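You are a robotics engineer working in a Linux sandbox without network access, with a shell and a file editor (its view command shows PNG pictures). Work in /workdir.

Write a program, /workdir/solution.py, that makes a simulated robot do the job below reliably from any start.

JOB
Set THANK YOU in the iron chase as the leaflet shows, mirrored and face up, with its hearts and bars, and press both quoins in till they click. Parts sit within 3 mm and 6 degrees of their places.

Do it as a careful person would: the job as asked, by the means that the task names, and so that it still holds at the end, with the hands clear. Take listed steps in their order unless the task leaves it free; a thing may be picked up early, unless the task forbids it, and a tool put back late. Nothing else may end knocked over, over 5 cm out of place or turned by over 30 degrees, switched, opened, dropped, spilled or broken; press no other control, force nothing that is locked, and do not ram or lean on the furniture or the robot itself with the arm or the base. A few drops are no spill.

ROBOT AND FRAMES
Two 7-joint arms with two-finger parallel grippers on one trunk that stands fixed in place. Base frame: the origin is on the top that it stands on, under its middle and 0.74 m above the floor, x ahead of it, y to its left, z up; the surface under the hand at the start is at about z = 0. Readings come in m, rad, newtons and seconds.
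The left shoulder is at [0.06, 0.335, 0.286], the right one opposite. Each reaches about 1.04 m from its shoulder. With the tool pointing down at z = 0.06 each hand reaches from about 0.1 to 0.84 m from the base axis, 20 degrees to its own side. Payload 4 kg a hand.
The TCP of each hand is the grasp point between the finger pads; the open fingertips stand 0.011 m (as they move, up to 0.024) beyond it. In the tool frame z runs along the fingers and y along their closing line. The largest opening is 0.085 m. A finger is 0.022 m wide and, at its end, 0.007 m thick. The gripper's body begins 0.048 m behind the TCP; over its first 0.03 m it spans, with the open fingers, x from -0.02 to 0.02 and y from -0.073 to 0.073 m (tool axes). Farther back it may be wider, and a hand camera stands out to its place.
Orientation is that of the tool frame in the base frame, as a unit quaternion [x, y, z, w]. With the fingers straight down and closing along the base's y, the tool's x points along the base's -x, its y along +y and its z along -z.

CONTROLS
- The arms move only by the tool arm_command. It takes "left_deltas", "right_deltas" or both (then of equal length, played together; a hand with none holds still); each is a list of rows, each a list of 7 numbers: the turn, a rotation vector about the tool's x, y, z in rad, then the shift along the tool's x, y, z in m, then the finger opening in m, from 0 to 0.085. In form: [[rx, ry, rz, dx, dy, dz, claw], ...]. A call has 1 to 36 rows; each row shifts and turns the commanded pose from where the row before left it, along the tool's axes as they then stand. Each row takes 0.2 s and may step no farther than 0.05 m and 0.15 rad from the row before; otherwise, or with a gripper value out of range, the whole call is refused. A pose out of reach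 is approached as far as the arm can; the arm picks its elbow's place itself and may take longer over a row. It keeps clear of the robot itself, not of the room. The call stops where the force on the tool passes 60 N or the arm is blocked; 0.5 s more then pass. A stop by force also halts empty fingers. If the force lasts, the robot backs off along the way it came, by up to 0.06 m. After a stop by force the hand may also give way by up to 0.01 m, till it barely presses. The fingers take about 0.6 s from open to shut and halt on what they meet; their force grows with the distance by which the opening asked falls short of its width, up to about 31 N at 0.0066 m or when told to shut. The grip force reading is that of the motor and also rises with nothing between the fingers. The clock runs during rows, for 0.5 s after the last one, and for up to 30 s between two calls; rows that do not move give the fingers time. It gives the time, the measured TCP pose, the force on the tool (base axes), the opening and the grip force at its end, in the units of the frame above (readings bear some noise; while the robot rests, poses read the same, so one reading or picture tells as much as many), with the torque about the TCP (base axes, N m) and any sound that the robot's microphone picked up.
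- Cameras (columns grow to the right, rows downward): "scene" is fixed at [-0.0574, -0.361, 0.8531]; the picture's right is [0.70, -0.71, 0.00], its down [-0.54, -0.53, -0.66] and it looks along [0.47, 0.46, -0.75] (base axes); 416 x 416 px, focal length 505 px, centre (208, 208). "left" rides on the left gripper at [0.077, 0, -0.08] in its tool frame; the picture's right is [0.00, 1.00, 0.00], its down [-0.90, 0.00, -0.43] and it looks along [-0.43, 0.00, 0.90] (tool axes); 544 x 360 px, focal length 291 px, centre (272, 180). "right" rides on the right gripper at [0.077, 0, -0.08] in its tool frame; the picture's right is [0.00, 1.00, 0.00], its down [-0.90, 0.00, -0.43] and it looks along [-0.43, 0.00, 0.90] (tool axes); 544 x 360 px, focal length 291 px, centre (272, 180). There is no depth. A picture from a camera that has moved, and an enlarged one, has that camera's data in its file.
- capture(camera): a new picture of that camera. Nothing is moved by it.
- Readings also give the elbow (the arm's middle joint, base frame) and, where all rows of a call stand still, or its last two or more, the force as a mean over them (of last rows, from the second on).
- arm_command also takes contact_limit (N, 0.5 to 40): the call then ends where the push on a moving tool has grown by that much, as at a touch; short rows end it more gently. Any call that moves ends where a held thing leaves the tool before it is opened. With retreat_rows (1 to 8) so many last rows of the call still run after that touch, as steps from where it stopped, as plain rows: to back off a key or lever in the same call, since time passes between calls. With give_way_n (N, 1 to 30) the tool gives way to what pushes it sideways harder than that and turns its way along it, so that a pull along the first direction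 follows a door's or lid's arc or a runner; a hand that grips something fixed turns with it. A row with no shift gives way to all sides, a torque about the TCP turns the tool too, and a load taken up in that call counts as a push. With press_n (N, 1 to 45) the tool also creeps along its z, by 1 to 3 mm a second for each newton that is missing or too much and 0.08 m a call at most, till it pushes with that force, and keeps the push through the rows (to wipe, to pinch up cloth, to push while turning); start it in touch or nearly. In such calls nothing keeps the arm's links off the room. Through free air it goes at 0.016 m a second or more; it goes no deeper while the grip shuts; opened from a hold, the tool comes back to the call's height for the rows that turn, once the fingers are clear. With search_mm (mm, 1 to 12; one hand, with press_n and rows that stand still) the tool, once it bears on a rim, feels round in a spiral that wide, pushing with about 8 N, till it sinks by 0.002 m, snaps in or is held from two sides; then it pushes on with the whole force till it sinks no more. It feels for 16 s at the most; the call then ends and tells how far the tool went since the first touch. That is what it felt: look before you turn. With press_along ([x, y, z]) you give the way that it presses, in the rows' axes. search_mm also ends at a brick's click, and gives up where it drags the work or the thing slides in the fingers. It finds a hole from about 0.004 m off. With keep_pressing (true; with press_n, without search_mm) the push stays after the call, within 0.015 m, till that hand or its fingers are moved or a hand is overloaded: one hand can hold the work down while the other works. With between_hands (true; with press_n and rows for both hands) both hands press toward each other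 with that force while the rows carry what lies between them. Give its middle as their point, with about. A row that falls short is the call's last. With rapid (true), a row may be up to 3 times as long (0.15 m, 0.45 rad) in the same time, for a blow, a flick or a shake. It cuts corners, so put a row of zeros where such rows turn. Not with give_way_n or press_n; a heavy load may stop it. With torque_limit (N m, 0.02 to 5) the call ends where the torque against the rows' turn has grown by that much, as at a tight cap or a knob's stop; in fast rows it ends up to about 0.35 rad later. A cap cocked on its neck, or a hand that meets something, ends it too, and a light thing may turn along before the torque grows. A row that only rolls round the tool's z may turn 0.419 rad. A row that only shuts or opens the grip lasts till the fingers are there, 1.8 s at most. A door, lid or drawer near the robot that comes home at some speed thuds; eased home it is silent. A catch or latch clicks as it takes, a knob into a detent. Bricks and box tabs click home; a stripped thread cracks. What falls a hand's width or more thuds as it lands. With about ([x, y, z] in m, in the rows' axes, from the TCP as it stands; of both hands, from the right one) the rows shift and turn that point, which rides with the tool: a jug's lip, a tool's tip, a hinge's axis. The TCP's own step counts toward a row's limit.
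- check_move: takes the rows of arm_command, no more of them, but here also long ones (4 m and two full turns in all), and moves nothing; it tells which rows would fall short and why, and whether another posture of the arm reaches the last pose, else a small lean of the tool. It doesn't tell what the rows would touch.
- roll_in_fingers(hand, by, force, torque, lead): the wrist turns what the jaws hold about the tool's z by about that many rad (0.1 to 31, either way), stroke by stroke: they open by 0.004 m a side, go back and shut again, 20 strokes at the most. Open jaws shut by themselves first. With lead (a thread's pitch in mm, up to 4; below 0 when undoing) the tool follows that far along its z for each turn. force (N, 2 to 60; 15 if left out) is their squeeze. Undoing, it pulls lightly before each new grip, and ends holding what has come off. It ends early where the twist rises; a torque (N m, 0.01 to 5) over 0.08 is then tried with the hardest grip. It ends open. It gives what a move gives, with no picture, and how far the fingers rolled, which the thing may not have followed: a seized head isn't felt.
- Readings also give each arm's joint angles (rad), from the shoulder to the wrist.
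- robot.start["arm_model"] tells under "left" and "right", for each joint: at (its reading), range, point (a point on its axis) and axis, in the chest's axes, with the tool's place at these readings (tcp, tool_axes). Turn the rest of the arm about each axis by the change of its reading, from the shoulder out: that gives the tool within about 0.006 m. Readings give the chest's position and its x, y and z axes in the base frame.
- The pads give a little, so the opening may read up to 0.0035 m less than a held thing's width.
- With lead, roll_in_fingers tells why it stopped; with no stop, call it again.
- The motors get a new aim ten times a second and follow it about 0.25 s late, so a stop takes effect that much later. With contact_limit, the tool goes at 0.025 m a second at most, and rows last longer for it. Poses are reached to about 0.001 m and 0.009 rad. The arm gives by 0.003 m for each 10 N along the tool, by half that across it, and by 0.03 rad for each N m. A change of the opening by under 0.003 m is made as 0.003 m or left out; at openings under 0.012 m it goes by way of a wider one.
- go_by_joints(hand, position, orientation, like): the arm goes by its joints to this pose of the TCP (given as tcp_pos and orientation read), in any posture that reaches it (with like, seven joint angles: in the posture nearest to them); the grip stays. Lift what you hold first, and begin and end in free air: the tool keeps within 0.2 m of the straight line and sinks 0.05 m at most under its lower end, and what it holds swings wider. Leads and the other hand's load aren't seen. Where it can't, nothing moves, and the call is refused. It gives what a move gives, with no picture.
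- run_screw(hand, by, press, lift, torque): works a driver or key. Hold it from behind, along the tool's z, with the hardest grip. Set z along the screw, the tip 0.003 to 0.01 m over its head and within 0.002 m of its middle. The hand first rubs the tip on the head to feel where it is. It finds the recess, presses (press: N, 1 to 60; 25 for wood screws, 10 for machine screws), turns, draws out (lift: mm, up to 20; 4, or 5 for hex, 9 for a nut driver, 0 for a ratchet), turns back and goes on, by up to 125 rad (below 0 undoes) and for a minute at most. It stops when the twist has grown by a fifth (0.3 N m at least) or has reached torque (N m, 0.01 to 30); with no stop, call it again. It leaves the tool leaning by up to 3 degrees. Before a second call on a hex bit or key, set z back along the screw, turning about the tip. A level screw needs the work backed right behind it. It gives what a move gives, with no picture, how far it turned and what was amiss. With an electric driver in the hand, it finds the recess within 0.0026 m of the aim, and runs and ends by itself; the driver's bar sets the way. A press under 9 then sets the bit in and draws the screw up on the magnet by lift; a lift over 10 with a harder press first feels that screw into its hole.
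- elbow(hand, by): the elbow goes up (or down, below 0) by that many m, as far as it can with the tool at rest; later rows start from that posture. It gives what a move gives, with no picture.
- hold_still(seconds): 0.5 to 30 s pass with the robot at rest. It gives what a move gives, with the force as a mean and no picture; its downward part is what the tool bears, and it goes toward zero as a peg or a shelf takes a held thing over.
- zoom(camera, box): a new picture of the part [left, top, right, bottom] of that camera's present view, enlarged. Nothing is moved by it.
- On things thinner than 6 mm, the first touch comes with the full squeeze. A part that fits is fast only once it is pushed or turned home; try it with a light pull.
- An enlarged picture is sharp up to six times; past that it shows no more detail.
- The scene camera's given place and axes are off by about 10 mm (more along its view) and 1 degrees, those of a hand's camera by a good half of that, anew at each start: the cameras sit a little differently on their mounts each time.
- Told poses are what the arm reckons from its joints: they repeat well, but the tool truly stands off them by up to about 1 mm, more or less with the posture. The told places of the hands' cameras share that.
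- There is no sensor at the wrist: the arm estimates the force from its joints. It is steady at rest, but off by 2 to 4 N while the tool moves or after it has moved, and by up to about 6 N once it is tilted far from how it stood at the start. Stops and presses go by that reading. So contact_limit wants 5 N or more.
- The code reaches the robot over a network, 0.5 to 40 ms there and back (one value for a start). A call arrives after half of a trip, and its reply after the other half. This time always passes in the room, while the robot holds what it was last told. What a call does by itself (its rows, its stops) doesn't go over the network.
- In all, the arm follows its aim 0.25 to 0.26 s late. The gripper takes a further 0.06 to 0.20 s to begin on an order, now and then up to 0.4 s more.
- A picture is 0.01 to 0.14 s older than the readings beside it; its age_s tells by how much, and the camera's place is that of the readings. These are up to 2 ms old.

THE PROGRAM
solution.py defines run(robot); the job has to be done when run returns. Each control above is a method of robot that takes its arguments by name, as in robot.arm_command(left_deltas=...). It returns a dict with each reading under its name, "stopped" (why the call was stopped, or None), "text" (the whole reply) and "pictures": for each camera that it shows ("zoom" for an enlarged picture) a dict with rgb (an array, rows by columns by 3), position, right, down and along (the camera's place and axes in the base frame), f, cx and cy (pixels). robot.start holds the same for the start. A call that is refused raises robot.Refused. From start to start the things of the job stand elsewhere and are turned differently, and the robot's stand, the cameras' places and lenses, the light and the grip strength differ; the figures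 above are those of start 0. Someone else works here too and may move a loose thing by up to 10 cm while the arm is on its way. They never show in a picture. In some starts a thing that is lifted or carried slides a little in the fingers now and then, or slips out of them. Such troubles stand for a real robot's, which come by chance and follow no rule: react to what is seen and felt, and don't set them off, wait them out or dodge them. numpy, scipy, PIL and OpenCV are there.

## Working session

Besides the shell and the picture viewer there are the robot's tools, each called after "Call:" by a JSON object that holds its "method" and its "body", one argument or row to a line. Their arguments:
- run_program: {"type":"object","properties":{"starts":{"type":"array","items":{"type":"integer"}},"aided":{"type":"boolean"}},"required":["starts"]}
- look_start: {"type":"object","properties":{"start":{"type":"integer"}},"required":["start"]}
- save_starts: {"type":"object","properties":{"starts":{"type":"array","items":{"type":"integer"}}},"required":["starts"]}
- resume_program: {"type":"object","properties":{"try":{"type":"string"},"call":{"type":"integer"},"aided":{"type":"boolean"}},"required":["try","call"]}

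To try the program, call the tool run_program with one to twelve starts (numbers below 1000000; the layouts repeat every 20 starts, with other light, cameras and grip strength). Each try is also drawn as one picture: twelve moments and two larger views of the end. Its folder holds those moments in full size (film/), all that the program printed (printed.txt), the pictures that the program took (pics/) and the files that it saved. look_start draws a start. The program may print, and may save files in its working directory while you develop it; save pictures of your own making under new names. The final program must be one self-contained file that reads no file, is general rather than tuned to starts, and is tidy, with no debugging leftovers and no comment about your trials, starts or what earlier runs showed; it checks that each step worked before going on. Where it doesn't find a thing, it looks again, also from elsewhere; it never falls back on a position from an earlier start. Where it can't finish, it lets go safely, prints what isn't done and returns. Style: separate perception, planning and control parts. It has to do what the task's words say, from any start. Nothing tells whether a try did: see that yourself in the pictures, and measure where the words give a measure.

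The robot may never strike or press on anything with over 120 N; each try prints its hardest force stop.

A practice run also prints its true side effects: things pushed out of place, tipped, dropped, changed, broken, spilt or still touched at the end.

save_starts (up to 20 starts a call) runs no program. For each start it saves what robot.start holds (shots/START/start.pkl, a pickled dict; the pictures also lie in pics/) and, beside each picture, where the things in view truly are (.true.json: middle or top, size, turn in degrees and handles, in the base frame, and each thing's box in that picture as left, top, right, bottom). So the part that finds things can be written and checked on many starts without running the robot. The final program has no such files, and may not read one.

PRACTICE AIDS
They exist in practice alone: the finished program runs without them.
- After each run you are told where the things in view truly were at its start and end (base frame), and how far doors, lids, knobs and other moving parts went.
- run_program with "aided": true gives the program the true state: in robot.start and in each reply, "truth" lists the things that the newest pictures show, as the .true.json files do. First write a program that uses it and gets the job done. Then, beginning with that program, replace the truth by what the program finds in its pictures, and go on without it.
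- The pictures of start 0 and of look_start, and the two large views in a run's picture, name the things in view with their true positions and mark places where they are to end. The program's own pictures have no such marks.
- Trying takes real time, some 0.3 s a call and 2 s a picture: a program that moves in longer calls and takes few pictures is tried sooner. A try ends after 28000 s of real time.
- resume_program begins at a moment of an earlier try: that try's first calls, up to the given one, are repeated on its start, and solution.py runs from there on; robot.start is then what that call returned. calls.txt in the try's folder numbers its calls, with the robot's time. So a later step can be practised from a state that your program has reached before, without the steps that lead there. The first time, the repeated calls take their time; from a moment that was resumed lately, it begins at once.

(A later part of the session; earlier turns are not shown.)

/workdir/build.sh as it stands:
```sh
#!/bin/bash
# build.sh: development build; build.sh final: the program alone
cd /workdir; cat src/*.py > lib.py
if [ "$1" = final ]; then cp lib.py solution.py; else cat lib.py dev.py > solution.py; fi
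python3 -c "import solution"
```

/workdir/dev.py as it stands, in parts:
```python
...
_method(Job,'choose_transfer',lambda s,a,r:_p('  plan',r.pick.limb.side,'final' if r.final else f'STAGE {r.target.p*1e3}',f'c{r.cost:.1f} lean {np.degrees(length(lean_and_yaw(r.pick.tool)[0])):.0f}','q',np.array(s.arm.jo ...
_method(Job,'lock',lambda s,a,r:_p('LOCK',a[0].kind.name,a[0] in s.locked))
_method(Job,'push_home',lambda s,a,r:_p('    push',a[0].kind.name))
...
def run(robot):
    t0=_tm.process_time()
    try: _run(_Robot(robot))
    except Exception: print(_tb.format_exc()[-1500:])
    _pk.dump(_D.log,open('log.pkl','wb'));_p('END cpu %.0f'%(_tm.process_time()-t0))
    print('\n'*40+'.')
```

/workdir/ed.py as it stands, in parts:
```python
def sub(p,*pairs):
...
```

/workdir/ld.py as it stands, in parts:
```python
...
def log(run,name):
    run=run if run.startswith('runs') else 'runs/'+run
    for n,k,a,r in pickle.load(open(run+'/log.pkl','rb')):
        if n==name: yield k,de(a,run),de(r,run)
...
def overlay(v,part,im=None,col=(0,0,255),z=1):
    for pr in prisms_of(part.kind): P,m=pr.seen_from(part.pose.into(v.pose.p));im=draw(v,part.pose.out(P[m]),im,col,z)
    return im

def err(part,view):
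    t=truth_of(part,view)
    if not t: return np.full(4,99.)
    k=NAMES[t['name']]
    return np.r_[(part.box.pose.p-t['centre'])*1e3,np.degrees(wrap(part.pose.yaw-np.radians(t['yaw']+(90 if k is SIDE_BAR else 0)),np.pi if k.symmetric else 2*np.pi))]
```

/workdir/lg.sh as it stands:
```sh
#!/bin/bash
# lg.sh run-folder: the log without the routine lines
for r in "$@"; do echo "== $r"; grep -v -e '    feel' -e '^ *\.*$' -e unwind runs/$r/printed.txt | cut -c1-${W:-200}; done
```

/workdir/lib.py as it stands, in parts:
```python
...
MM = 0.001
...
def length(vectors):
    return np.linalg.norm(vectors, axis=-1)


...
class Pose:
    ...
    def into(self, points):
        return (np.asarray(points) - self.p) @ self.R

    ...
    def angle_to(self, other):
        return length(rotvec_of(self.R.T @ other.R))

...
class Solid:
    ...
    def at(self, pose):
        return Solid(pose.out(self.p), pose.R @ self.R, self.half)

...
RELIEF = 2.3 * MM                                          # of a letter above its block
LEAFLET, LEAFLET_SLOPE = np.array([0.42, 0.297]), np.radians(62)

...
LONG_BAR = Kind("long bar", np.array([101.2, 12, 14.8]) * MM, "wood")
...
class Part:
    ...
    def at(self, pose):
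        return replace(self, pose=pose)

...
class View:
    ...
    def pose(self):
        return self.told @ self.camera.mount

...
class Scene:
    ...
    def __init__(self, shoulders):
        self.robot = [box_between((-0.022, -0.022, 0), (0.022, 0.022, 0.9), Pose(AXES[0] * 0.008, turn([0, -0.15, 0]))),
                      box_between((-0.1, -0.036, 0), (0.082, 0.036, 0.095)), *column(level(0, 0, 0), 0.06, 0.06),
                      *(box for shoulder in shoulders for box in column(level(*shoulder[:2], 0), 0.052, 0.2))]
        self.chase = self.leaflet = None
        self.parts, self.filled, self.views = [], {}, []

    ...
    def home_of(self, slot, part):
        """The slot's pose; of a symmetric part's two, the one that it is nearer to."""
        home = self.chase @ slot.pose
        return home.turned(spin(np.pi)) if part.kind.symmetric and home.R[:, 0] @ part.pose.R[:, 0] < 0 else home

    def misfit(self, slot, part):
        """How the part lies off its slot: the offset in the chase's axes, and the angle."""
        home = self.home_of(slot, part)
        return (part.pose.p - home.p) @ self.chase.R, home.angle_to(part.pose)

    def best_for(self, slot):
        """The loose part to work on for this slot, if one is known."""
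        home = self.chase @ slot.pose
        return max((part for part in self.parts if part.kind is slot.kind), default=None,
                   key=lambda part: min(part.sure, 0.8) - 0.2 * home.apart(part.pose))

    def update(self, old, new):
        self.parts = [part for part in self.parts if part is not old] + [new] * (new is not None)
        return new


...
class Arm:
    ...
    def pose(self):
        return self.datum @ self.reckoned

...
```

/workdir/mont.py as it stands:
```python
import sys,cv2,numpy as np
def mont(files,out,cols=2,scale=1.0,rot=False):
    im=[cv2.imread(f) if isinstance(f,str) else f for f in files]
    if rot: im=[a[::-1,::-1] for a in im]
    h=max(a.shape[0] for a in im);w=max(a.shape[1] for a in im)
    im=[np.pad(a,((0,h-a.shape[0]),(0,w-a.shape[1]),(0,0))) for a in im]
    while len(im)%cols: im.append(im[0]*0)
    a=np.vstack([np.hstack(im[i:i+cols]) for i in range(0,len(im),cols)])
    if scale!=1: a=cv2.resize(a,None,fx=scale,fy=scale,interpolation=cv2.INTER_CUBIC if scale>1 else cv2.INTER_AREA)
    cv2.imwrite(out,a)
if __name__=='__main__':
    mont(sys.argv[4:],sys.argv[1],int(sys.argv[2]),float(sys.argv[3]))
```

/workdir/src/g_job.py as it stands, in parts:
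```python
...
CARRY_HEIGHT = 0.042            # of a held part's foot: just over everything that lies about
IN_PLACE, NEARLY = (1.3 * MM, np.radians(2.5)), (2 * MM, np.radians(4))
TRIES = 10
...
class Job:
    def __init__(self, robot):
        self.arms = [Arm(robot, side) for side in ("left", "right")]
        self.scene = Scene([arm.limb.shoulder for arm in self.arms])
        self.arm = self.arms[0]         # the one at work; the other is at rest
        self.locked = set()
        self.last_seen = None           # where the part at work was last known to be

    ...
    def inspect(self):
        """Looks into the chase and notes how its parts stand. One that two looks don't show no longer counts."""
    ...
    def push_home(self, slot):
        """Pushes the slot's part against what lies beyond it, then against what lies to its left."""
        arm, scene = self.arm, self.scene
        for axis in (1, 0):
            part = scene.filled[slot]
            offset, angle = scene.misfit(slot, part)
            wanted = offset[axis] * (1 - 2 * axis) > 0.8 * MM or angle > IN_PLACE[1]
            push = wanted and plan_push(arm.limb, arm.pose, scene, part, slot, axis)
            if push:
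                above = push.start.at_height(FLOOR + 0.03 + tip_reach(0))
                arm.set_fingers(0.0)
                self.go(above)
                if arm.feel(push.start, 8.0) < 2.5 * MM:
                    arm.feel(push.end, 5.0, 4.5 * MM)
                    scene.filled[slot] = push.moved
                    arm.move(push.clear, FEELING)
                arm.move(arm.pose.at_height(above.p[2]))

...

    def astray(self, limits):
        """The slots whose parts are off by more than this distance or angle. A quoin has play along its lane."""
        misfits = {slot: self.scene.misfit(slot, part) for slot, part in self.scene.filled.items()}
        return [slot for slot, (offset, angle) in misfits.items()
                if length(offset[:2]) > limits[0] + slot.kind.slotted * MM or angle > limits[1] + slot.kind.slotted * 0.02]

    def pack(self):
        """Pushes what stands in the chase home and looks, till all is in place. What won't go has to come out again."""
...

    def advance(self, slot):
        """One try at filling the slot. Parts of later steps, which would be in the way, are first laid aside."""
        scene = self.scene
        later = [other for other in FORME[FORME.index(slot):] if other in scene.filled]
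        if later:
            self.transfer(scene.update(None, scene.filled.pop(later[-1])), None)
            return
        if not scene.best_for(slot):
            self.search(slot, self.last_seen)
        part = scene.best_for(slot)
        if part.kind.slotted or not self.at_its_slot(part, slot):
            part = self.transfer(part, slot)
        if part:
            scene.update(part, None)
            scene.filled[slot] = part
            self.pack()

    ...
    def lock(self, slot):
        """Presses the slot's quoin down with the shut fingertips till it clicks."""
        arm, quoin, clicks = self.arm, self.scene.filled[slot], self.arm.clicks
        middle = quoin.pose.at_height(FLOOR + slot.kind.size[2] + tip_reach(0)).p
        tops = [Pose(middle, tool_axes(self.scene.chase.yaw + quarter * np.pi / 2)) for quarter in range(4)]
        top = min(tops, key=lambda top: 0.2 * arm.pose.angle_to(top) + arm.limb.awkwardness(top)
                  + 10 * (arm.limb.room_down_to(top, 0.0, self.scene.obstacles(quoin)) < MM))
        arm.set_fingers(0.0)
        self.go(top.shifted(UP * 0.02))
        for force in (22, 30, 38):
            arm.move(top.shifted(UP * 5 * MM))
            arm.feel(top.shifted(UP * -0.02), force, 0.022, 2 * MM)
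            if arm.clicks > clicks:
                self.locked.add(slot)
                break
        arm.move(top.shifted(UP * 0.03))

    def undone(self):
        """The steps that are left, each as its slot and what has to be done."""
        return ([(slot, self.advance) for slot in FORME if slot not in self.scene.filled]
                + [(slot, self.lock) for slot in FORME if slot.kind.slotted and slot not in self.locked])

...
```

Call:
{"method": "run_program", "body": {
  "starts": [0,3],
  "aided": true
}}

```text
start 0: the program ran to its end; ended at 767 s after 620 calls; force stops 0; side effects: none; picture: runs/020_start0/film.png
truly, at the start (base frame, m): letter k block middle [0.455, 0.075, 0.012], turned -35.0 degrees; letter n block middle [0.318, 0.433, 0.012], turned 124.0 degrees; letter a block middle [0.446, -0.037, 0.012], turned 50.0 degrees; letter h block middle [0.351, 0.126, 0.017], turned 91.0 degrees; letter t block middle [0.47, 0.215, 0.012], turned 147.0 degrees; heart block middle [0.183, 0.274, 0.012], turned -122.0 degrees; letter u block middle [0.454, 0.018, 0.012], turned -24.0 degrees; letter o block middle [0.205, -0.084, 0.012], turned -106.0 degrees; letter y block middle [0.112, 0.167, 0.012], turned 28.0 degrees; heart block middle [0.604, 0.325, 0.012], turned 32.0 degrees; long bar middle [0.413, -0.239, 0.013], turned -89.0 degrees; long bar middle [0.188, 0.004, 0.008], turned 69.0 degrees; long brass quoin middle [0.308, -0.193, 0.015], turned -26.0 degrees; type forme leaflet middle [0.586, -0.031, 0.133], turned -89.0 degrees; letter e block middle [0.406, 0.24, 0.017], turned -86.0 degrees; letter r block middle [0.338, 0.267, 0.017], turned -94.0 degrees
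truly, at the end (base frame, m): letter k block middle [0.385, 0.029, 0.02], turned -90.0 degrees; letter n block middle [0.385, 0.009, 0.02], turned 90.0 degrees; letter a block middle [0.385, -0.012, 0.02], turned -90.0 degrees; letter h block middle [0.385, -0.034, 0.02], turned -90.0 degrees; letter t block middle [0.385, -0.053, 0.02], turned -90.0 degrees; heart block middle [0.348, 0.03, 0.02], turned -90.0 degrees; letter u block middle [0.347, 0.011, 0.02], turned -90.0 degrees; letter o block middle [0.347, -0.011, 0.02], turned -90.0 degrees; letter y block middle [0.347, -0.033, 0.02], turned -90.0 degrees; heart block middle [0.347, -0.053, 0.02], turned -90.0 degrees; long bar middle [0.329, -0.011, 0.016], turned 90.0 degrees; long bar middle [0.366, -0.011, 0.016], turned 90.0 degrees; side bar middle [0.36, -0.068, 0.016], turned 0.0 degrees; short steel quoin middle [0.36, -0.087, 0.018], turned -90.0 degrees; long brass quoin middle [0.31, -0.012, 0.018], turned -90.0 degrees; cross screw middle [0.398, 0.541, 0.014], turned -90.0 degrees
0.6  0.6]
[527 647s]     feel 0.0 [ 0.4  0.3 -0.6] F [-0.7 -2.5  0. ]
[528 650s]     feel 0.0 [ 0.4 -0.7  0.8] F [ 1.8 -1.6 -1.8]
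[530 652s]     push long bar
[533 653s]   chase 12 long bar least 0.76 worst 1.0 err [ 0.4 -1.  -0.6] 0.1 tilt 0
[534 653s]   plan left final c0.8 lean 0 q [ 0.4  0.8 -0.6  1.3  0.2  1.3  2.2]
[539 659s]   locate side bar 0.86 [ 265. -331.   12.] err [ 0.9 -1.1 -0.6] 0.7 tilt 0
[540 659s]   plan left final c0.8 lean 0 q [ 1.2  1.2 -0.4  0.6  0.4  1.4  1.7]
[543 664s]     feel 0.0 [-0.1 -1.  -0.6] F [ 2.  -2.4  0.1]
[547 670s]   held 0.81 moved [ 1.4 -0.9  0. ] 0.0 err [ 0.  -1.6 -0.1] 0.2 tilt 0
[549 674s]     feel 4.4 [ 0.9 -0.1  4.3] F [-0.2 -1.2  0.7]
[554 681s]     feel 0.0 [ 0.  -0.1 -0. ] F [ 1.7 -2.2  0.7]
[555 683s]     feel 2.4 [-2.3 -0.3  0.8] F [-0.9 -1.6  1.5]
[559 690s]     feel 0.0 [-0.5  0.2 -0.5] F [ 2.1 -2.1  0. ]
[560 692s]     feel 0.0 [ 0.3 -0.7  0.2] F [ 0.3 -3.  -0.1]
[562 694s]     push side bar
[565 695s]   chase 13 side bar least 0.80 worst 0.5 err [ 1.  -0.7 -0.6] 0.2 tilt 0
[566 695s]   plan left final c0.3 lean 0 q [ 0.4  0.8 -0.7  1.3  0.3  1.4  2.1]
[571 701s]   locate brass quoin 0.85 [ 308. -194.   15.] err [ 0.4 -0.7 -0. ] 0.3 tilt 0
[572 701s]   plan left final c0.3 lean 0 q [ 1.   0.9 -0.3  1.3  0.2  1.   0.7]
[575 706s]     feel 0.0 [-0.5 -0.3 -0.9] F [ 2.7 -0.7  0.7]
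[579 712s]   held 0.87 moved [-1.7  0.6  0. ] 0.0 err [0.8 0.5 0.1] -0.5 tilt 0
[581 715s]     feel 5.4 [-0.1 -0.6  5.4] F [ 0.6 -2.4  2.1]
[586 719s]   chase 14 brass quoin least 0.71 worst 1.8 err [ 0.  -0.9 -1. ] 0.3 tilt 0
[587 719s]   plan left final c0.5 lean 0 q [ 0.3  0.8 -0.7  1.3  0.3  1.3  2.1]
[592 729s]   locate steel quoin 0.90 [ 163. -249.   10.] err [ 1.  -1.3 -0. ] -0.0 tilt 0
[593 729s]   plan left final c0.4 lean 0 q [ 1.6  0.9  0.4  1.3 -0.3  1.1 -2. ]
[596 734s]     feel 0.0 [ 0.2 -0.4  0.3] F [ 1.4  0.2 -0.3]
[600 741s]   held 0.57 moved [ 2.2  0.3 -0. ] 0.0 err [-0.1 -1.3  0.5] 0.1 tilt 0
[602 744s]     feel 5.7 [0.3 0.9 5.6] F [ 1.2 -0.3  1.2]
[607 748s]   chase 15 steel quoin least 0.77 worst 1.9 err [ 0.8 -2.  -1. ] -0.2 tilt 0
[611 755s] HEARD snap
[611 755s]     feel 19.6 [ 0.4 -0.  19.6] F [ 1.8 -0.9  0.7]
[612 756s] LOCK brass quoin True
[615 761s] HEARD snap
[615 761s]     feel 19.7 [-0.1  0.3 19.7] F [ 0.8 -2.2  2.4]
[616 762s] LOCK steel quoin True
[619 764s]   chase 15 steel quoin least 0.63 worst 0.8 err [ 0.6 -1.3 -0. ] 0.1 tilt 0
[620 767s] END cpu 41








































.

start 3: the program ran to its end; ended at 699 s after 552 calls; force stops 0; side effects: none; picture: runs/020_start3/film.png
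truly, at the start (base frame, m): letter k block middle [0.414, 0.139, 0.017], turned -123.0 degrees; letter n block middle [0.246, 0.149, 0.017], turned -30.0 degrees; letter a block middle [0.448, 0.445, 0.012], turned 50.0 degrees; letter h block middle [0.347, 0.322, 0.017], turned 129.0 degrees; letter t block middle [0.173, 0.063, 0.012], turned -54.0 degrees; heart block middle [0.074, 0.243, 0.012], turned -177.0 degrees; letter u block middle [0.398, 0.281, 0.017], turned -158.0 degrees; letter o block middle [0.55, 0.34, 0.012], turned -140.0 degrees; letter y block middle [0.343, 0.091, 0.012], turned 85.0 degrees; heart block middle [0.107, 0.047, 0.012], turned 37.0 degrees; long bar middle [0.416, -0.164, 0.008], turned -9.0 degrees; long bar middle [0.293, -0.36, 0.013], turned -157.0 degrees; side bar middle [0.414, -0.288, 0.013], turned -103.0 degrees; long brass quoin middle [0.205, -0.056, 0.01], turned 125.0 degrees; type forme leaflet middle [0.592, -0.038, 0.133], turned -90.0 degrees; letter r block middle [0.338, 0.267, 0.017], turned -94.0 degrees
truly, at the end (base frame, m): letter k block middle [0.385, 0.029, 0.02], turned -90.0 degrees; letter n block middle [0.385, 0.009, 0.02], turned -90.0 degrees; letter a block middle [0.385, -0.012, 0.02], turned -90.0 degrees; letter h block middle [0.385, -0.034, 0.02], turned -90.0 degrees; heart block middle [0.347, -0.053, 0.02], turned -90.0 degrees; letter u block middle [0.348, 0.011, 0.02], turned -90.0 degrees; letter o block middle [0.347, -0.011, 0.02], turned -90.0 degrees; letter y block middle [0.347, -0.033, 0.02], turned -90.0 degrees; heart block middle [0.348, 0.03, 0.02], turned -90.0 degrees; long bar middle [0.366, -0.012, 0.016], turned -90.0 degrees; long bar middle [0.319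, -0.277, 0.013], turned -151.0 degrees; side bar middle [0.414, -0.288, 0.013], turned -103.0 degrees; short steel quoin middle [0.164, -0.209, 0.01], turned -155.0 degrees; long brass quoin middle [0.205, -0.056, 0.01], turned 125.0 degrees; bar tray middle [0.354, -0.329, 0.005], turned -91.0 degrees; cross screw middle [0.398, 0.541, 0.014], turned -90.0 degrees
-0.1  0.9  0.2]
[463 579s]     feel 0.0 [ 0.3 -0.2  0.2] F [0.1 0.4 0.9]
[467 585s]   held 0.73 moved [-1.1 -0.5 -0. ] 0.0 err [-1.3 -0.2  0.5] -1.1 tilt 1
[469 589s]     feel 4.8 [-0.7 -0.8  4.7] F [2.4 0.8 0.5]
[473 595s]   plan right final c0.7 lean 0 q [ 0.2  0.2  0.6  1.6 -0.1  1.4  2. ]
[478 602s]   locate heart 0.88 [149. 119.  11.] err [-1.9 -0.2 -0.3] 0.4 tilt 0
[479 602s]   plan right final c0.1 lean 0 q [ 1.4  0.6  0.1  1.8 -0.1  0.7  0.3]
[482 607s]     feel 0.0 [-0.9 -0.4  0.6] F [0.2 1.  0.6]
[486 613s]   held 0.74 moved [-0.4 -0.9 -0. ] 0.0 err [-0.5 -0.6  0.2] 0.0 tilt 1
[488 617s]     feel 4.0 [-0.8  0.7  3.9] F [0.8 0.4 1.4]
[493 624s]     feel 0.0 [-0.1  0.3 -0.5] F [1.2 0.4 1.3]
[494 626s]     feel 1.7 [-1.5  0.7  0.4] F [-1.2  1.6  1.2]
[498 632s]     feel 0.0 [ 0.5  0.4 -0.5] F [-0.8  0.8  2. ]
[499 633s]     feel 0.0 [-0.7 -1.2 -0.1] F [-0.9 -2.9  1.8]
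[501 635s]     push heart
[501 635s]     push long bar
[504 637s]   chase 11 heart least 0.52 worst 2.4 err [-1.2 -1.2 -0.3] -0.3 tilt 0
[506 641s]     feel 0.0 [ 0.3 -0.4  0.6] F [0.5 1.5 1.9]
[507 643s]     feel 2.2 [-2.1  0.2  0.6] F [-1.   0.7  2.3]
[509 645s]     push heart
[509 645s]     push long bar
[512 647s]   chase 11 heart least 0.62 worst 2.5 err [-1.2 -0.2 -0.3] -0.5 tilt 0
[512 647s]     push long bar
[515 648s]   chase 11 heart least 0.58 worst 2.6 err [-1.1 -0.3 -0.3] -0.5 tilt 0
[515 648s]     push long bar
[518 649s]   chase 11 heart least 0.63 worst 2.7 err [-1.1 -0.2 -0.3] -0.1 tilt 0
[520 653s]   plan left STAGE [150.  120.   10.6] c9.2 lean 30 q [ 0.2  0.2  0.6  1.6 -0.1  1.4  2. ]
[525 659s]   locate heart 0.93 [346. -52.  19.] err [-1.2  1.  -0.3] -0.4 tilt 0
long bar: no way to take it
long bar: no way to take it
long bar: no way to take it
long bar: no way to take it
long bar: no way to take it
[532 676s]   plan right final c1.7 lean 10 q [-0.2  0.2  0.1  1.6 -0.   1.4  1.9]
[537 681s]   locate long bar 0.92 [ 292. -361.   12.] err [-1.2 -0.6 -0.6] -0.2 tilt 0
[538 681s]   plan right final c1.0 lean 10 q [ 0.2  0.5  0.3  2.2 -0.1  0.7  0.5]
[541 686s]     feel 0.0 [-0.5  0.5  0. ] F [0.5 1.  1. ]
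long bar: the grip missed
[545 690s]   plan right final c1.0 lean 10 q [ 0.3  0.5  0.3  2.2 -0.1  0.6  0.5]
[549 692s]   locate long bar 0.16 [ 297. -359.   12.] NOTHING THERE
long bar: it is not where it was
long bar: no way to take it
long bar: no way to take it
Not done: the long bar would not go in.
[552 699s] END cpu 55








































.
```

View /workdir/runs/020_start0/film.png

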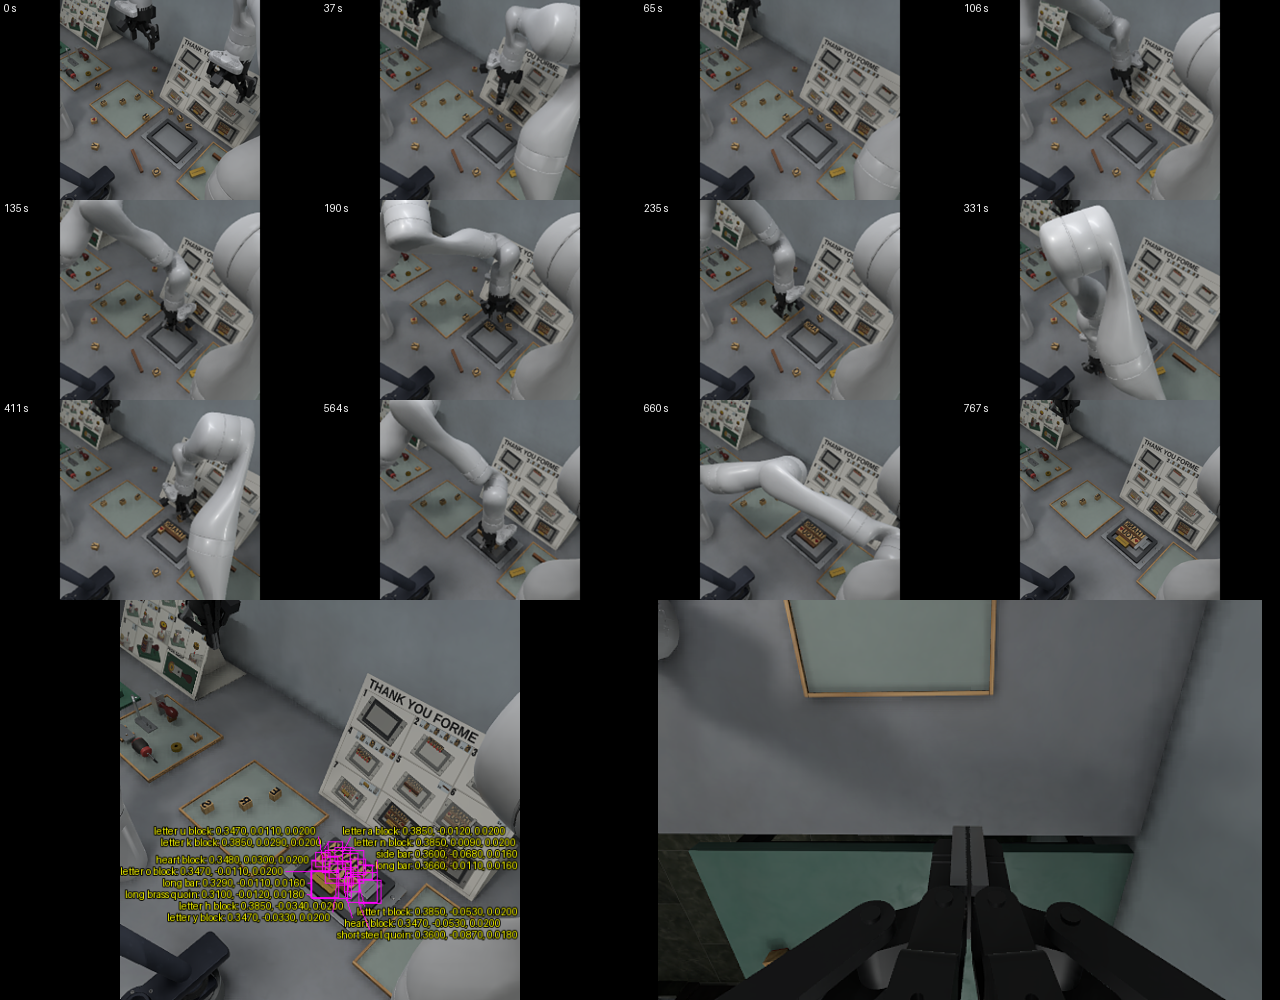

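```bash
cd /workdir && ./lg.sh 020_start3 | tail -120
```

```text
== 020_start3
[31 35s] calibrate 7 (array([346.5, -30.3,   8. ]), np.float64(-90.05)) [ 0.2 -5.7  1.8]
[53 57s] calibrate 7 (array([347.4, -30.1,   8. ]), np.float64(-90.06)) [ 0.5 -4.1  0.5]
[122 106s] stock 20 A 0.89; E 0.96; H 0.96; K 0.94; N 0.81; O 0.86; R 0.95; S 0.88; T 0.92; U 0.88; Y 0.88; brass quoin 0.97; heart 0.85; heart 0.92; long bar 0.95; long bar 0.71 [ 290. -360.   10.]; 
[123 106s]   plan left final c0.1 lean 0 q [-0.6  0.2  1.1  2.1 -0.4  1.4  2.9]
[128 114s]   locate K 0.97 [413. 139.  16.] err [-1.5 -0.3 -0.3] 0.0 tilt 0
[129 114s]   plan left final c0.1 lean 0 q [ 0.7  0.5  0.3  2.  -0.3  0.7  1.9]
[136 124s]   held 0.92 moved [-0.7 -0.9 -0. ] 0.0 err [ 0.2 -0.1  0.3] -0.4 tilt 0
[151 146s]     push K
[154 147s]   chase 1 K least 0.86 worst 0.5 err [-1.7  0.2 -0.3] 0.1 tilt 0
[156 152s]   plan right final c0.7 lean 0 q [ 0.2  0.2  0.6  1.6 -0.1  1.4  2. ]
[161 158s]   locate N 0.98 [244. 149.  16.] err [-1.5 -0.3 -0.3] 0.3 tilt 0
[162 158s]   plan right final c0.1 lean 0 q [ 1.2  0.7 -0.   1.6  0.   0.9  1.4]
[169 170s]   held 0.75 moved [ 1.3  0.4 -0. ] 0.0 err [-0.9  1.9  2.9] 0.0 tilt 0
[184 192s]     push N
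[187 193s]   chase 2 N least 0.77 worst 0.5 err [-1.5 -0.5 -0.3] 0.5 tilt 0
[189 196s]   plan left final c0.9 lean 0 q [ 0.4  0.2  0.8  1.6 -0.2  1.4  2. ]
[194 204s]   locate A 0.92 [446. 444.  11.] err [-1.7 -0.8 -0.3] 0.0 tilt 0
[195 204s]   plan left final c0.2 lean 0 q [ 0.4  0.8  1.1  2.  -0.9  1.   0.3]
[202 216s]   held 0.87 moved [ 1.9 -0.1 -0. ] 0.0 err [ 0.3 -0.2 -0.4] 0.5 tilt 0
[217 239s]     push A
[220 240s]   chase 3 A least 0.88 worst 0.8 err [-1.6 -0.7 -0.3] -0.4 tilt 0
[221 240s]   plan left final c0.7 lean 0 q [ 1.1  0.3  0.5  2.  -0.5  0.8  1.3]
[226 246s]   locate H 0.95 [345. 322.  16.] err [-1.6 -0.2 -0.3] -0.6 tilt 0
[227 246s]   plan left final c0.7 lean 0 q [ 0.5  0.4  0.7  2.3 -0.5  0.5  1.4]
[234 258s]   held 0.89 moved [ 0.  -0.6  0. ] 0.0 err [ 0.5 -1.  -0.2] -0.4 tilt 0
[249 280s]     push H
[252 282s]   chase 4 H least 0.89 worst 0.7 err [-1.2 -1.1 -0.3] -0.1 tilt 0
[253 282s]   plan left final c0.6 lean 0 q [ 1.6  1.   1.3  1.3 -0.8  1.6 -2. ]
[258 290s]   locate T 0.96 [171.  63.  11.] err [-1.9  0.1 -0.3] -0.2 tilt 0
[259 290s]   plan left final c0.5 lean 0 q [ 1.7  0.4  0.6  2.3 -0.5  0.5  0.3]
[266 301s]   held 0.90 moved [0.1 0.1 0. ] 0.0 err [-0.5 -0.8 -0.3] 0.1 tilt 1
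[281 323s]     push T
[284 325s]   chase 5 T least 0.89 worst 0.7 err [-1.7 -0.2 -0.3] 0.0 tilt 0
[285 325s]   plan left final c0.4 lean 0 q [ 1.   0.3  0.4  2.  -0.4  0.8  1.2]
[290 332s]   locate long bar 0.86 [ 415. -164.    7.] err [-1.1 -0.3 -0.6] 0.0 tilt 0
[291 332s]   plan left final c0.5 lean 0 q [ 1.   0.8  0.   1.3 -0.   1.   2.3]
[299 350s]   held 0.66 moved [-1.7 -0.3  0. ] 0.0 err [-0.8 -0.8 -0.2] 0.0 tilt 0
[314 379s]     push long bar
[317 380s]   chase 6 long bar least 0.82 worst 0.6 err [-0.3 -0.8 -0.6] -0.1 tilt 0
[319 384s]   plan right final c1.8 lean 10 q [ 0.1  0.2  0.5  1.6 -0.1  1.4  1.9]
[324 391s]   locate heart 0.77 [105.  46.  11.] err [-1.7 -0.6 -0.3] 0.2 tilt 0
[325 391s]   plan right final c0.8 lean 10 q [ 1.1  0.6 -0.3  1.9  0.1  0.8  2.3]
[332 403s]   held 0.85 moved [-3.8 -0.1  1.9] 4.1 err [-0.9 -3.  -2.9] -0.4 tilt 0
[347 426s]     push heart
[350 428s]   chase 7 heart least 0.74 worst 0.5 err [-0.7 -0.3 -0.3] 0.2 tilt 0
[351 428s]   plan right final c1.5 lean 0 q [ 0.8  0.2  0.3  2.1 -0.4  0.8  1.3]
[356 434s]   locate U 0.70 [396. 280.  16.] err [-2.2 -0.5 -0.3] 0.4 tilt 0
[357 434s]   plan right final c1.5 lean 0 q [ 1.2  1.2  0.6  0.6 -0.5  1.5 -0.5]
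[364 445s]   held 0.85 moved [-0.3  0.4 -0. ] 0.0 err [-0.6 -1.5  0.3] 1.1 tilt 0
[379 467s]     push U
[382 469s]   chase 8 U least 0.78 worst 0.5 err [-0.8 -0.8 -0.3] -0.1 tilt 0
[384 472s]   plan left final c0.8 lean 0 q [ 0.   0.2  0.4  1.6 -0.1  1.4  1.9]
[389 477s]   locate O 0.88 [548. 340.  11.] err [-1.6 -0.3 -0.3] -0.6 tilt 0
[390 477s]   plan left final c0.2 lean 0 q [ 0.1  0.7  0.1  1.7 -0.1  0.8  2.6]
[397 490s]   held 0.81 moved [-0.6 -0.3 -0. ] 0.0 err [-0.2 -0.8 -0.5] -0.6 tilt 0
[412 512s]     push O
[415 513s]   chase 9 O least 0.84 worst 0.5 err [-1.1  0.3 -0.3] -1.0 tilt 0
[416 513s]   plan left final c0.4 lean 0 q [ 1.   0.3  0.3  2.  -0.4  0.8  1.2]
[421 518s]   locate Y 0.95 [342.  90.  11.] err [-1.  -0.7 -0.3] -0.6 tilt 0
[422 518s]   plan left final c0.4 lean 0 q [ 1.   0.5  0.4  2.1 -0.3  0.6  1.3]
[429 532s]   held 0.79 moved [ 1.7 -1.   0. ] 0.0 err [-0.5  2.5  2.7] -0.4 tilt 0
[444 560s]     push Y
[447 562s]   chase 10 Y least 0.73 worst 1.6 err [-1.1 -0.1 -0.3] 0.1 tilt 0
[447 562s]     push long bar
[450 563s]   chase 10 Y least 0.64 worst 1.8 err [-1.1 -0.1 -0.3] 0.1 tilt 0
[453 564s]   chase 10 Y least 0.74 worst 1.7 err [-1.1 -0.  -0.3] 0.1 tilt 0
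[454 564s]   plan left STAGE [150.  120.   10.6] c6.7 lean 40 q [ 0.6  0.7 -0.1  1.3 -0.1  1.3  2.4]
[459 573s]   locate heart 0.92 [ 72. 244.  11.] err [-1.5  0.9 -0.3] -0.4 tilt 0
[460 573s]   plan left STAGE [150.  120.   10.6] c6.6 lean 40 q [ 1.7  0.6  0.3  2.3 -0.1  0.9  0.2]
[467 585s]   held 0.73 moved [-1.1 -0.5 -0. ] 0.0 err [-1.3 -0.2  0.5] -1.1 tilt 1
[473 595s]   plan right final c0.7 lean 0 q [ 0.2  0.2  0.6  1.6 -0.1  1.4  2. ]
[478 602s]   locate heart 0.88 [149. 119.  11.] err [-1.9 -0.2 -0.3] 0.4 tilt 0
[479 602s]   plan right final c0.1 lean 0 q [ 1.4  0.6  0.1  1.8 -0.1  0.7  0.3]
[486 613s]   held 0.74 moved [-0.4 -0.9 -0. ] 0.0 err [-0.5 -0.6  0.2] 0.0 tilt 1
[501 635s]     push heart
[501 635s]     push long bar
[504 637s]   chase 11 heart least 0.52 worst 2.4 err [-1.2 -1.2 -0.3] -0.3 tilt 0
[509 645s]     push heart
[509 645s]     push long bar
[512 647s]   chase 11 heart least 0.62 worst 2.5 err [-1.2 -0.2 -0.3] -0.5 tilt 0
[512 647s]     push long bar
[515 648s]   chase 11 heart least 0.58 worst 2.6 err [-1.1 -0.3 -0.3] -0.5 tilt 0
[515 648s]     push long bar
[518 649s]   chase 11 heart least 0.63 worst 2.7 err [-1.1 -0.2 -0.3] -0.1 tilt 0
[520 653s]   plan left STAGE [150.  120.   10.6] c9.2 lean 30 q [ 0.2  0.2  0.6  1.6 -0.1  1.4  2. ]
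[525 659s]   locate heart 0.93 [346. -52.  19.] err [-1.2  1.  -0.3] -0.4 tilt 0
long bar: no way to take it
long bar: no way to take it
long bar: no way to take it
long bar: no way to take it
long bar: no way to take it
[532 676s]   plan right final c1.7 lean 10 q [-0.2  0.2  0.1  1.6 -0.   1.4  1.9]
[537 681s]   locate long bar 0.92 [ 292. -361.   12.] err [-1.2 -0.6 -0.6] -0.2 tilt 0
[538 681s]   plan right final c1.0 lean 10 q [ 0.2  0.5  0.3  2.2 -0.1  0.7  0.5]
long bar: the grip missed
[545 690s]   plan right final c1.0 lean 10 q [ 0.3  0.5  0.3  2.2 -0.1  0.6  0.5]
[549 692s]   locate long bar 0.16 [ 297. -359.   12.] NOTHING THERE
long bar: it is not where it was
long bar: no way to take it
long bar: no way to take it
Not done: the long bar would not go in.
[552 699s] END cpu 55
```

```bash
cd /workdir && cat ld.py && cat s8.py | head -40
```

```text
from data import *
from PIL import Image
KINDS={k.name:k for k in [*BLOCKS.values(),*FURNITURE]}
@lru_cache
def picfiles(run): return sorted((f for f in glob.glob(run+'/pics/*.png') if '/000_' not in f),key=lambda f:int(os.path.basename(f).split('_')[0]))
def picfile(run,pic): return f'{run}/pics/{pic}.png' if isinstance(pic,str) else picfiles(run)[pic]
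def de(x,run):
    if isinstance(x,list): return [de(a,run) for a in x]
    if isinstance(x,tuple) and x and isinstance(x[0],str):
        if x[0]=='Part': return Part(KINDS[x[1]],Pose(*x[2]),x[3])
        if x[0]=='Pose': return Pose(*x[1])
        if x[0]=='Box': return Box(Pose(*x[1]),x[2])
        if x[0]=='Kind': return KINDS[x[1]]
        if x[0]=='View':
            _,pic,told,mount,white,tool,op,f,c,truth=x
            cam=Camera();cam.mount=Pose(*mount);cam.white=white;R=told[1]
            v=View(dict(rgb=np.array(Image.open(picfile(run,pic)).convert('RGB')),right=R[:,0],down=R[:,1],along=R[:,2],position=told[0],f=f,cx=c[0],cy=c[1]),cam,Pose(*tool),op)
            v.truth=truth;v.pic=pic;return v
    return x
def log(run,name):
    run=run if run.startswith('runs') else 'runs/'+run
    for n,k,a,r in pickle.load(open(run+'/log.pkl','rb')):
        if n==name: yield k,de(a,run),de(r,run)
def truth_of(part,view):
    T=[t for t in view.truth if t['name'] in NAMES]
    return min(T,key=lambda t:length(np.array(t['centre'])-part.pose.p)) if T else None
def overlay(v,part,im=None,col=(0,0,255),z=1):
    for pr in prisms_of(part.kind): P,m=pr.seen_from(part.pose.into(v.pose.p));im=draw(v,part.pose.out(P[m]),im,col,z)
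    return im

def err(part,view):
    t=truth_of(part,view)
    if not t: return np.full(4,99.)
    k=NAMES[t['name']]
    return np.r_[(part.box.pose.p-t['centre'])*1e3,np.degrees(wrap(part.pose.yaw-np.radians(t['yaw']+(90 if k is SIDE_BAR else 0)),np.pi if k.symmetric else 2*np.pi))]
from ld import *
import sys
ims=[]
for run in sys.argv[1:]:
  c=0
  for k,a,r in log(run,'examine'):
    if r.kind is not LONG_BAR: continue
    v=a[1];n=examine(*a);e=err(n,v)
    if length(e[:2])>7: continue
    c+=1
    if c>4: break
    _,tr=fit_edges([v],prisms_of(n.kind),n.pose,(.8,));s=tr[0].prism.sides[tr[0].seen]
    col=top_colours(v,n);m=col.mean(-1)+15
    print(run,k,round(n.sure,2),e,{int(i):round(support(tr,n.pose,i),2) for i in set(s)},'y %.2f r %.2f'%((col@YELLOW/m).mean(),(col@RED/m).mean()),col.mean((0,1)),v.camera.white)
    ims.append(overlay(v,n))
mont(ims[:6],'v/m.png',2)
```

```bash
cd /workdir && cat data.py && cat > s11.py <<'E'
from ld import *
import sys
ims=[]
for k,a,r in log(sys.argv[1],'see_in_chase'):
    parts,v,chase=a
    bar=[p for p in r if p.kind is LONG_BAR]
    if not bar: continue
    print(k,[ (round(p.sure,2),(chase.into(p.pose.p)*1e3).round(1),err(p,v).round(1)) for p in bar])
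    if k in map(int,sys.argv[2:]):
        im=None
        for p in bar: im=overlay(v,p,im,z=2)
        ims.append(im)
mont(ims,'v/m.png',1)
E
python3 s11.py 020_start3 447 512
```

```text
from lib import *
import pickle,glob,os
from mont import mont
np.set_printoptions(precision=2,suppress=True,linewidth=200)
c_,s_=np.cos(LENS_TILT),np.sin(LENS_TILT)
MOUNT=LENS
def mkview(p,cam,opening=0.085):
    v=View(p,cam,None,opening);v.tool=v.told@MOUNT.inverse();return v
NAMES={'heart block':BLOCKS['heart'],'long bar':LONG_BAR,'side bar':SIDE_BAR,'long brass quoin':BRASS_QUOIN,'short steel quoin':STEEL_QUOIN}
NAMES.update({f'letter {k.lower()} block':v for k,v in BLOCKS.items()})
def true_part(t):
    k=NAMES[t['name']];return Part(k,level(*t['centre'][:2],t['foot_top_z'][0]+k.size[2]/2,np.radians(t['yaw']+(90 if k is SIDE_BAR else 0))))
def load(s):
    D=pickle.load(open(sorted(glob.glob(f'/workdir/runs/008_start{s}/data.pkl'))[-1],'rb'))
    C={h:Camera() for h in('left','right')};ch={}
    cf=f'/workdir/v/calb{s}.pkl'
    S=[mkview(p,C[h]) for h,p,q in D['survey']];T=[mkview(p,C[h]) for h,p in D['tiles']];K=[mkview(p,C[h]) for h,p in D['cal']]
    for h in C: C[h].white=neutral_colour([v for v in S if v.camera is C[h]])
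    if os.path.exists(cf):
        m,ch=pickle.load(open(cf,'rb'))
        for h in C: C[h].mount=m[h]
    else:
        for h in C:
            F=[(v,find_chase(v)) for v in S if v.camera is C[h]];F=[f for f in F if f[1]]
            ch[h]=calibrate(C[h],[v for v in K if v.camera is C[h]]+[f[0] for f in F],F[0][1])
        pickle.dump(({h:C[h].mount for h in C},ch),open(cf,'wb'))
    st=pickle.load(open(f'/workdir/shots/{s}/start.pkl','rb'))
    Z=[mkview(st['pictures'][h],C[h]) for h in C]
    return dict(S=S,T=T,K=K,C=C,Z=Z,chase=ch,truth=list(D['truth'].values()),D=D)
def draw(v,pts,im=None,col=(0,0,255),z=1):
    im=cv2.resize(v.raw[...,::-1],None,fx=z,fy=z) if im is None else im
    for p in v.project(pts)*z:
        if np.abs(p).max()<5000: cv2.circle(im,tuple(int(a) for a in p),1,col,-1)
    return im
317 [(0.82, array([-18.5,  19.2,   7.4]), array([-0.3, -0.8, -0.6, -0.1]))]
350 [(0.94, array([-18.5,  18.8,   7.4]), array([-0.6, -0.9, -0.6, -0.1]))]
382 [(0.94, array([-18.4,  18.9,   7.4]), array([-0.6, -1. , -0.6, -0.1]))]
415 [(0.87, array([-18.6,  18.9,   7.4]), array([-0.5, -0.8, -0.6,  0.1]))]
447 [(0.73, array([-18.6,  20.2,   7.4]), array([ 0.7, -0.8, -0.6, -1.5]))]
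450 [(0.64, array([-18.6,  20.3,   7.4]), array([ 0.9, -0.7, -0.6, -1.4]))]
453 [(0.74, array([-18.6,  20.3,   7.4]), array([ 0.8, -0.8, -0.6, -1.3]))]
504 [(0.52, array([-18.1,  20.9,   7.4]), array([ 1.4, -0.3, -0.6, -1.5]))]
512 [(0.62, array([-18.2,  21. ,   7.4]), array([ 1.5, -0.2, -0.6, -0.6]))]
515 [(0.58, array([-18.1,  21.1,   7.4]), array([ 1.6, -0.3, -0.6, -0.6]))]
518 [(0.63, array([-18.1,  21.2,   7.4]), array([ 1.7, -0.2, -0.6, -0.3]))]
```

View /workdir/v/m.png

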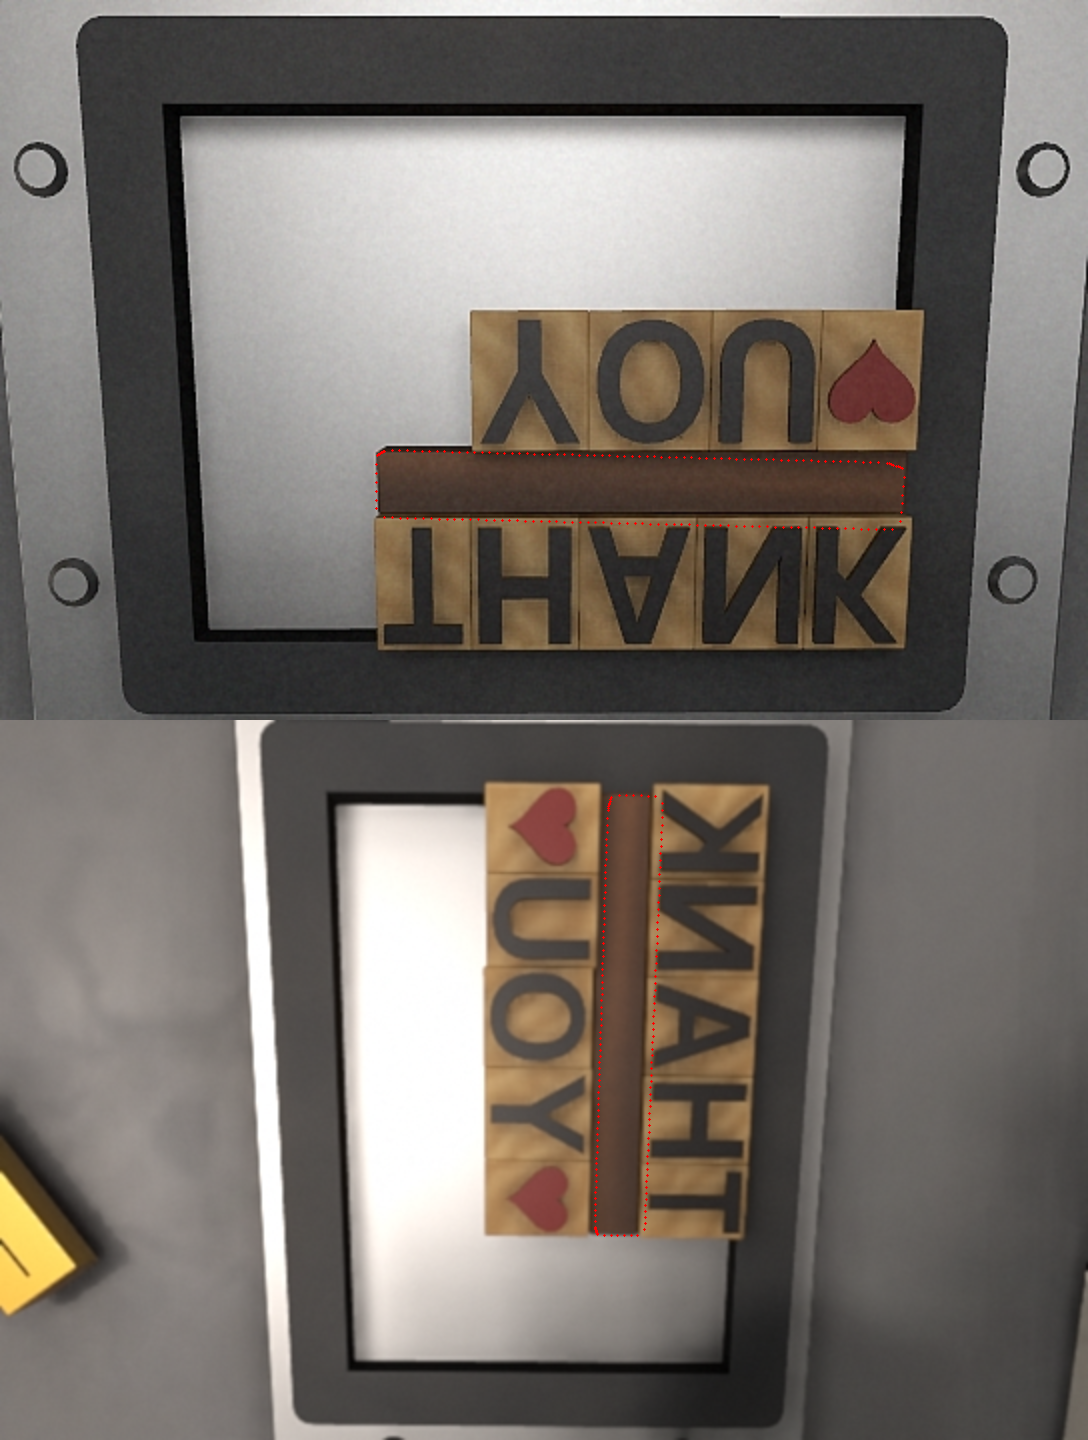

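```bash
cd /workdir && cat ed.py && python3 - <<'E'
from ed import sub
sub('e','''        """How the part lies off its slot: the offset in the chase's axes, and the angle."""
        home = self.home_of(slot, part)
        return (part.pose.p - home.p) @ self.chase.R, home.angle_to(part.pose)
''','''        """How the part lies off its slot: the offset in the chase's axes, and the angle."""
        home = self.home_of(slot, part)
        return (part.pose.p - home.p) @ self.chase.R, home.angle_to(part.pose)

    def error(self, slot):
        """How far the slot's part lies off it, as a share of what the job allows.

        The walls keep packed parts from lying too far left or away; a quoin has play till it is pressed in.
        """
        offset, angle = self.misfit(slot, self.filled[slot])
        play = 1.5 * MM if slot.kind.slotted and slot not in self.locked else 0.0
        off = offset[:2] if slot.kind.slotted else np.maximum(offset[:2] * [1, -1], 0)
        return max((length(off) - play) / TOLERANCE, angle / ANGLE_TOLERANCE)
''','''self.parts, self.filled, self.views = [], {}, []''','''self.parts, self.views = [], []             # the loose parts; wide views of the table
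        self.filled, self.locked = {}, set()        # the part at each slot; the slots whose quoins have clicked''')
sub('b','''LEAFLET, LEAFLET_SLOPE''','''TOLERANCE, ANGLE_TOLERANCE = 3 * MM, np.radians(6)         # by which a part may miss its place
LEAFLET, LEAFLET_SLOPE''')
sub('g','''IN_PLACE, NEARLY = (1.3 * MM, np.radians(2.5)), (2 * MM, np.radians(4))''','''TIGHT, NEAR_ENOUGH = 0.4, 0.75  # shares of the tolerance''',
'''        self.locked = set()
''','',
'angle > IN_PLACE[1]','angle > TIGHT * ANGLE_TOLERANCE',
('    def astray(self, limits):','    def advance(self, slot):'),'''    def pack(self, newest):
        """Pushes what stands in the chase home and looks, till all is in place. What won't go has to come out again."""
        scene, astray = self.scene, [newest]
        for wished in (TIGHT, TIGHT, NEAR_ENOUGH, NEAR_ENOUGH):
            for slot in astray[::-1]:
                if not slot.kind.slotted:
                    self.push_home(slot)
            self.inspect()
            astray = [slot for slot in scene.filled if scene.error(slot) > (wished if slot is newest else NEAR_ENOUGH)]
            for slot, part in scene.filled.items():
                scene.filled[slot] = part if slot in astray else part.at(scene.home_of(slot, part))
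            if not astray:
                return
        for slot in astray:
            scene.update(None, scene.filled.pop(slot))

''','            self.pack()','            self.pack(slot)','self.locked.add(slot)','self.scene.locked.add(slot)','slot not in self.locked','slot not in self.scene.locked')
sub('dev.py',"a[0] in s.locked","a[0] in s.scene.locked","print('\\n'*40+'.')","print(' '*2600+'.')")
E
./build.sh; sed -n '/def pack/,/def at_its/p' src/g_job.py; cat lg.sh
```

```text
def sub(p,*pairs):
    p=p if '/' in p or p.endswith('.py') else __import__('glob').glob(f'/workdir/src/{p}_*.py')[0]
    s=open(p).read()
    for a,b in zip(pairs[::2],pairs[1::2]):
        if isinstance(a,tuple):
            i=s.index(a[0]);j=s.index(a[1],i) if a[1] else len(s);s=s[:i]+b+s[j:];continue
        assert s.count(a)==1,(p,a,s.count(a))
        s=s.replace(a,b)
    open(p,'w').write(s)
    def pack(self, newest):
        """Pushes what stands in the chase home and looks, till all is in place. What won't go has to come out again."""
        scene, astray = self.scene, [newest]
        for wished in (TIGHT, TIGHT, NEAR_ENOUGH, NEAR_ENOUGH):
            for slot in astray[::-1]:
                if not slot.kind.slotted:
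                    self.push_home(slot)
            self.inspect()
            astray = [slot for slot in scene.filled if scene.error(slot) > (wished if slot is newest else NEAR_ENOUGH)]
            for slot, part in scene.filled.items():
                scene.filled[slot] = part if slot in astray else part.at(scene.home_of(slot, part))
            if not astray:
                return
        for slot in astray:
            scene.update(None, scene.filled.pop(slot))

    def advance(self, slot):
        """One try at filling the slot. Parts of later steps, which would be in the way, are first laid aside."""
        scene = self.scene
        later = [other for other in FORME[FORME.index(slot):] if other in scene.filled]
        if later:
            self.transfer(scene.update(None, scene.filled.pop(later[-1])), None)
            return
        if not scene.best_for(slot):
            self.search(slot, self.last_seen)
        part = scene.best_for(slot)
        if part.kind.slotted or not self.at_its_slot(part, slot):
            part = self.transfer(part, slot)
        if part:
            scene.update(part, None)
            scene.filled[slot] = part
            self.pack(slot)

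    def at_its_slot(self, part, slot):
#!/bin/bash
# lg.sh run-folder: the log without the routine lines
for r in "$@"; do echo "== $r"; grep -v -e '    feel' -e '^ *\.*$' -e unwind runs/$r/printed.txt | cut -c1-${W:-200}; done
```

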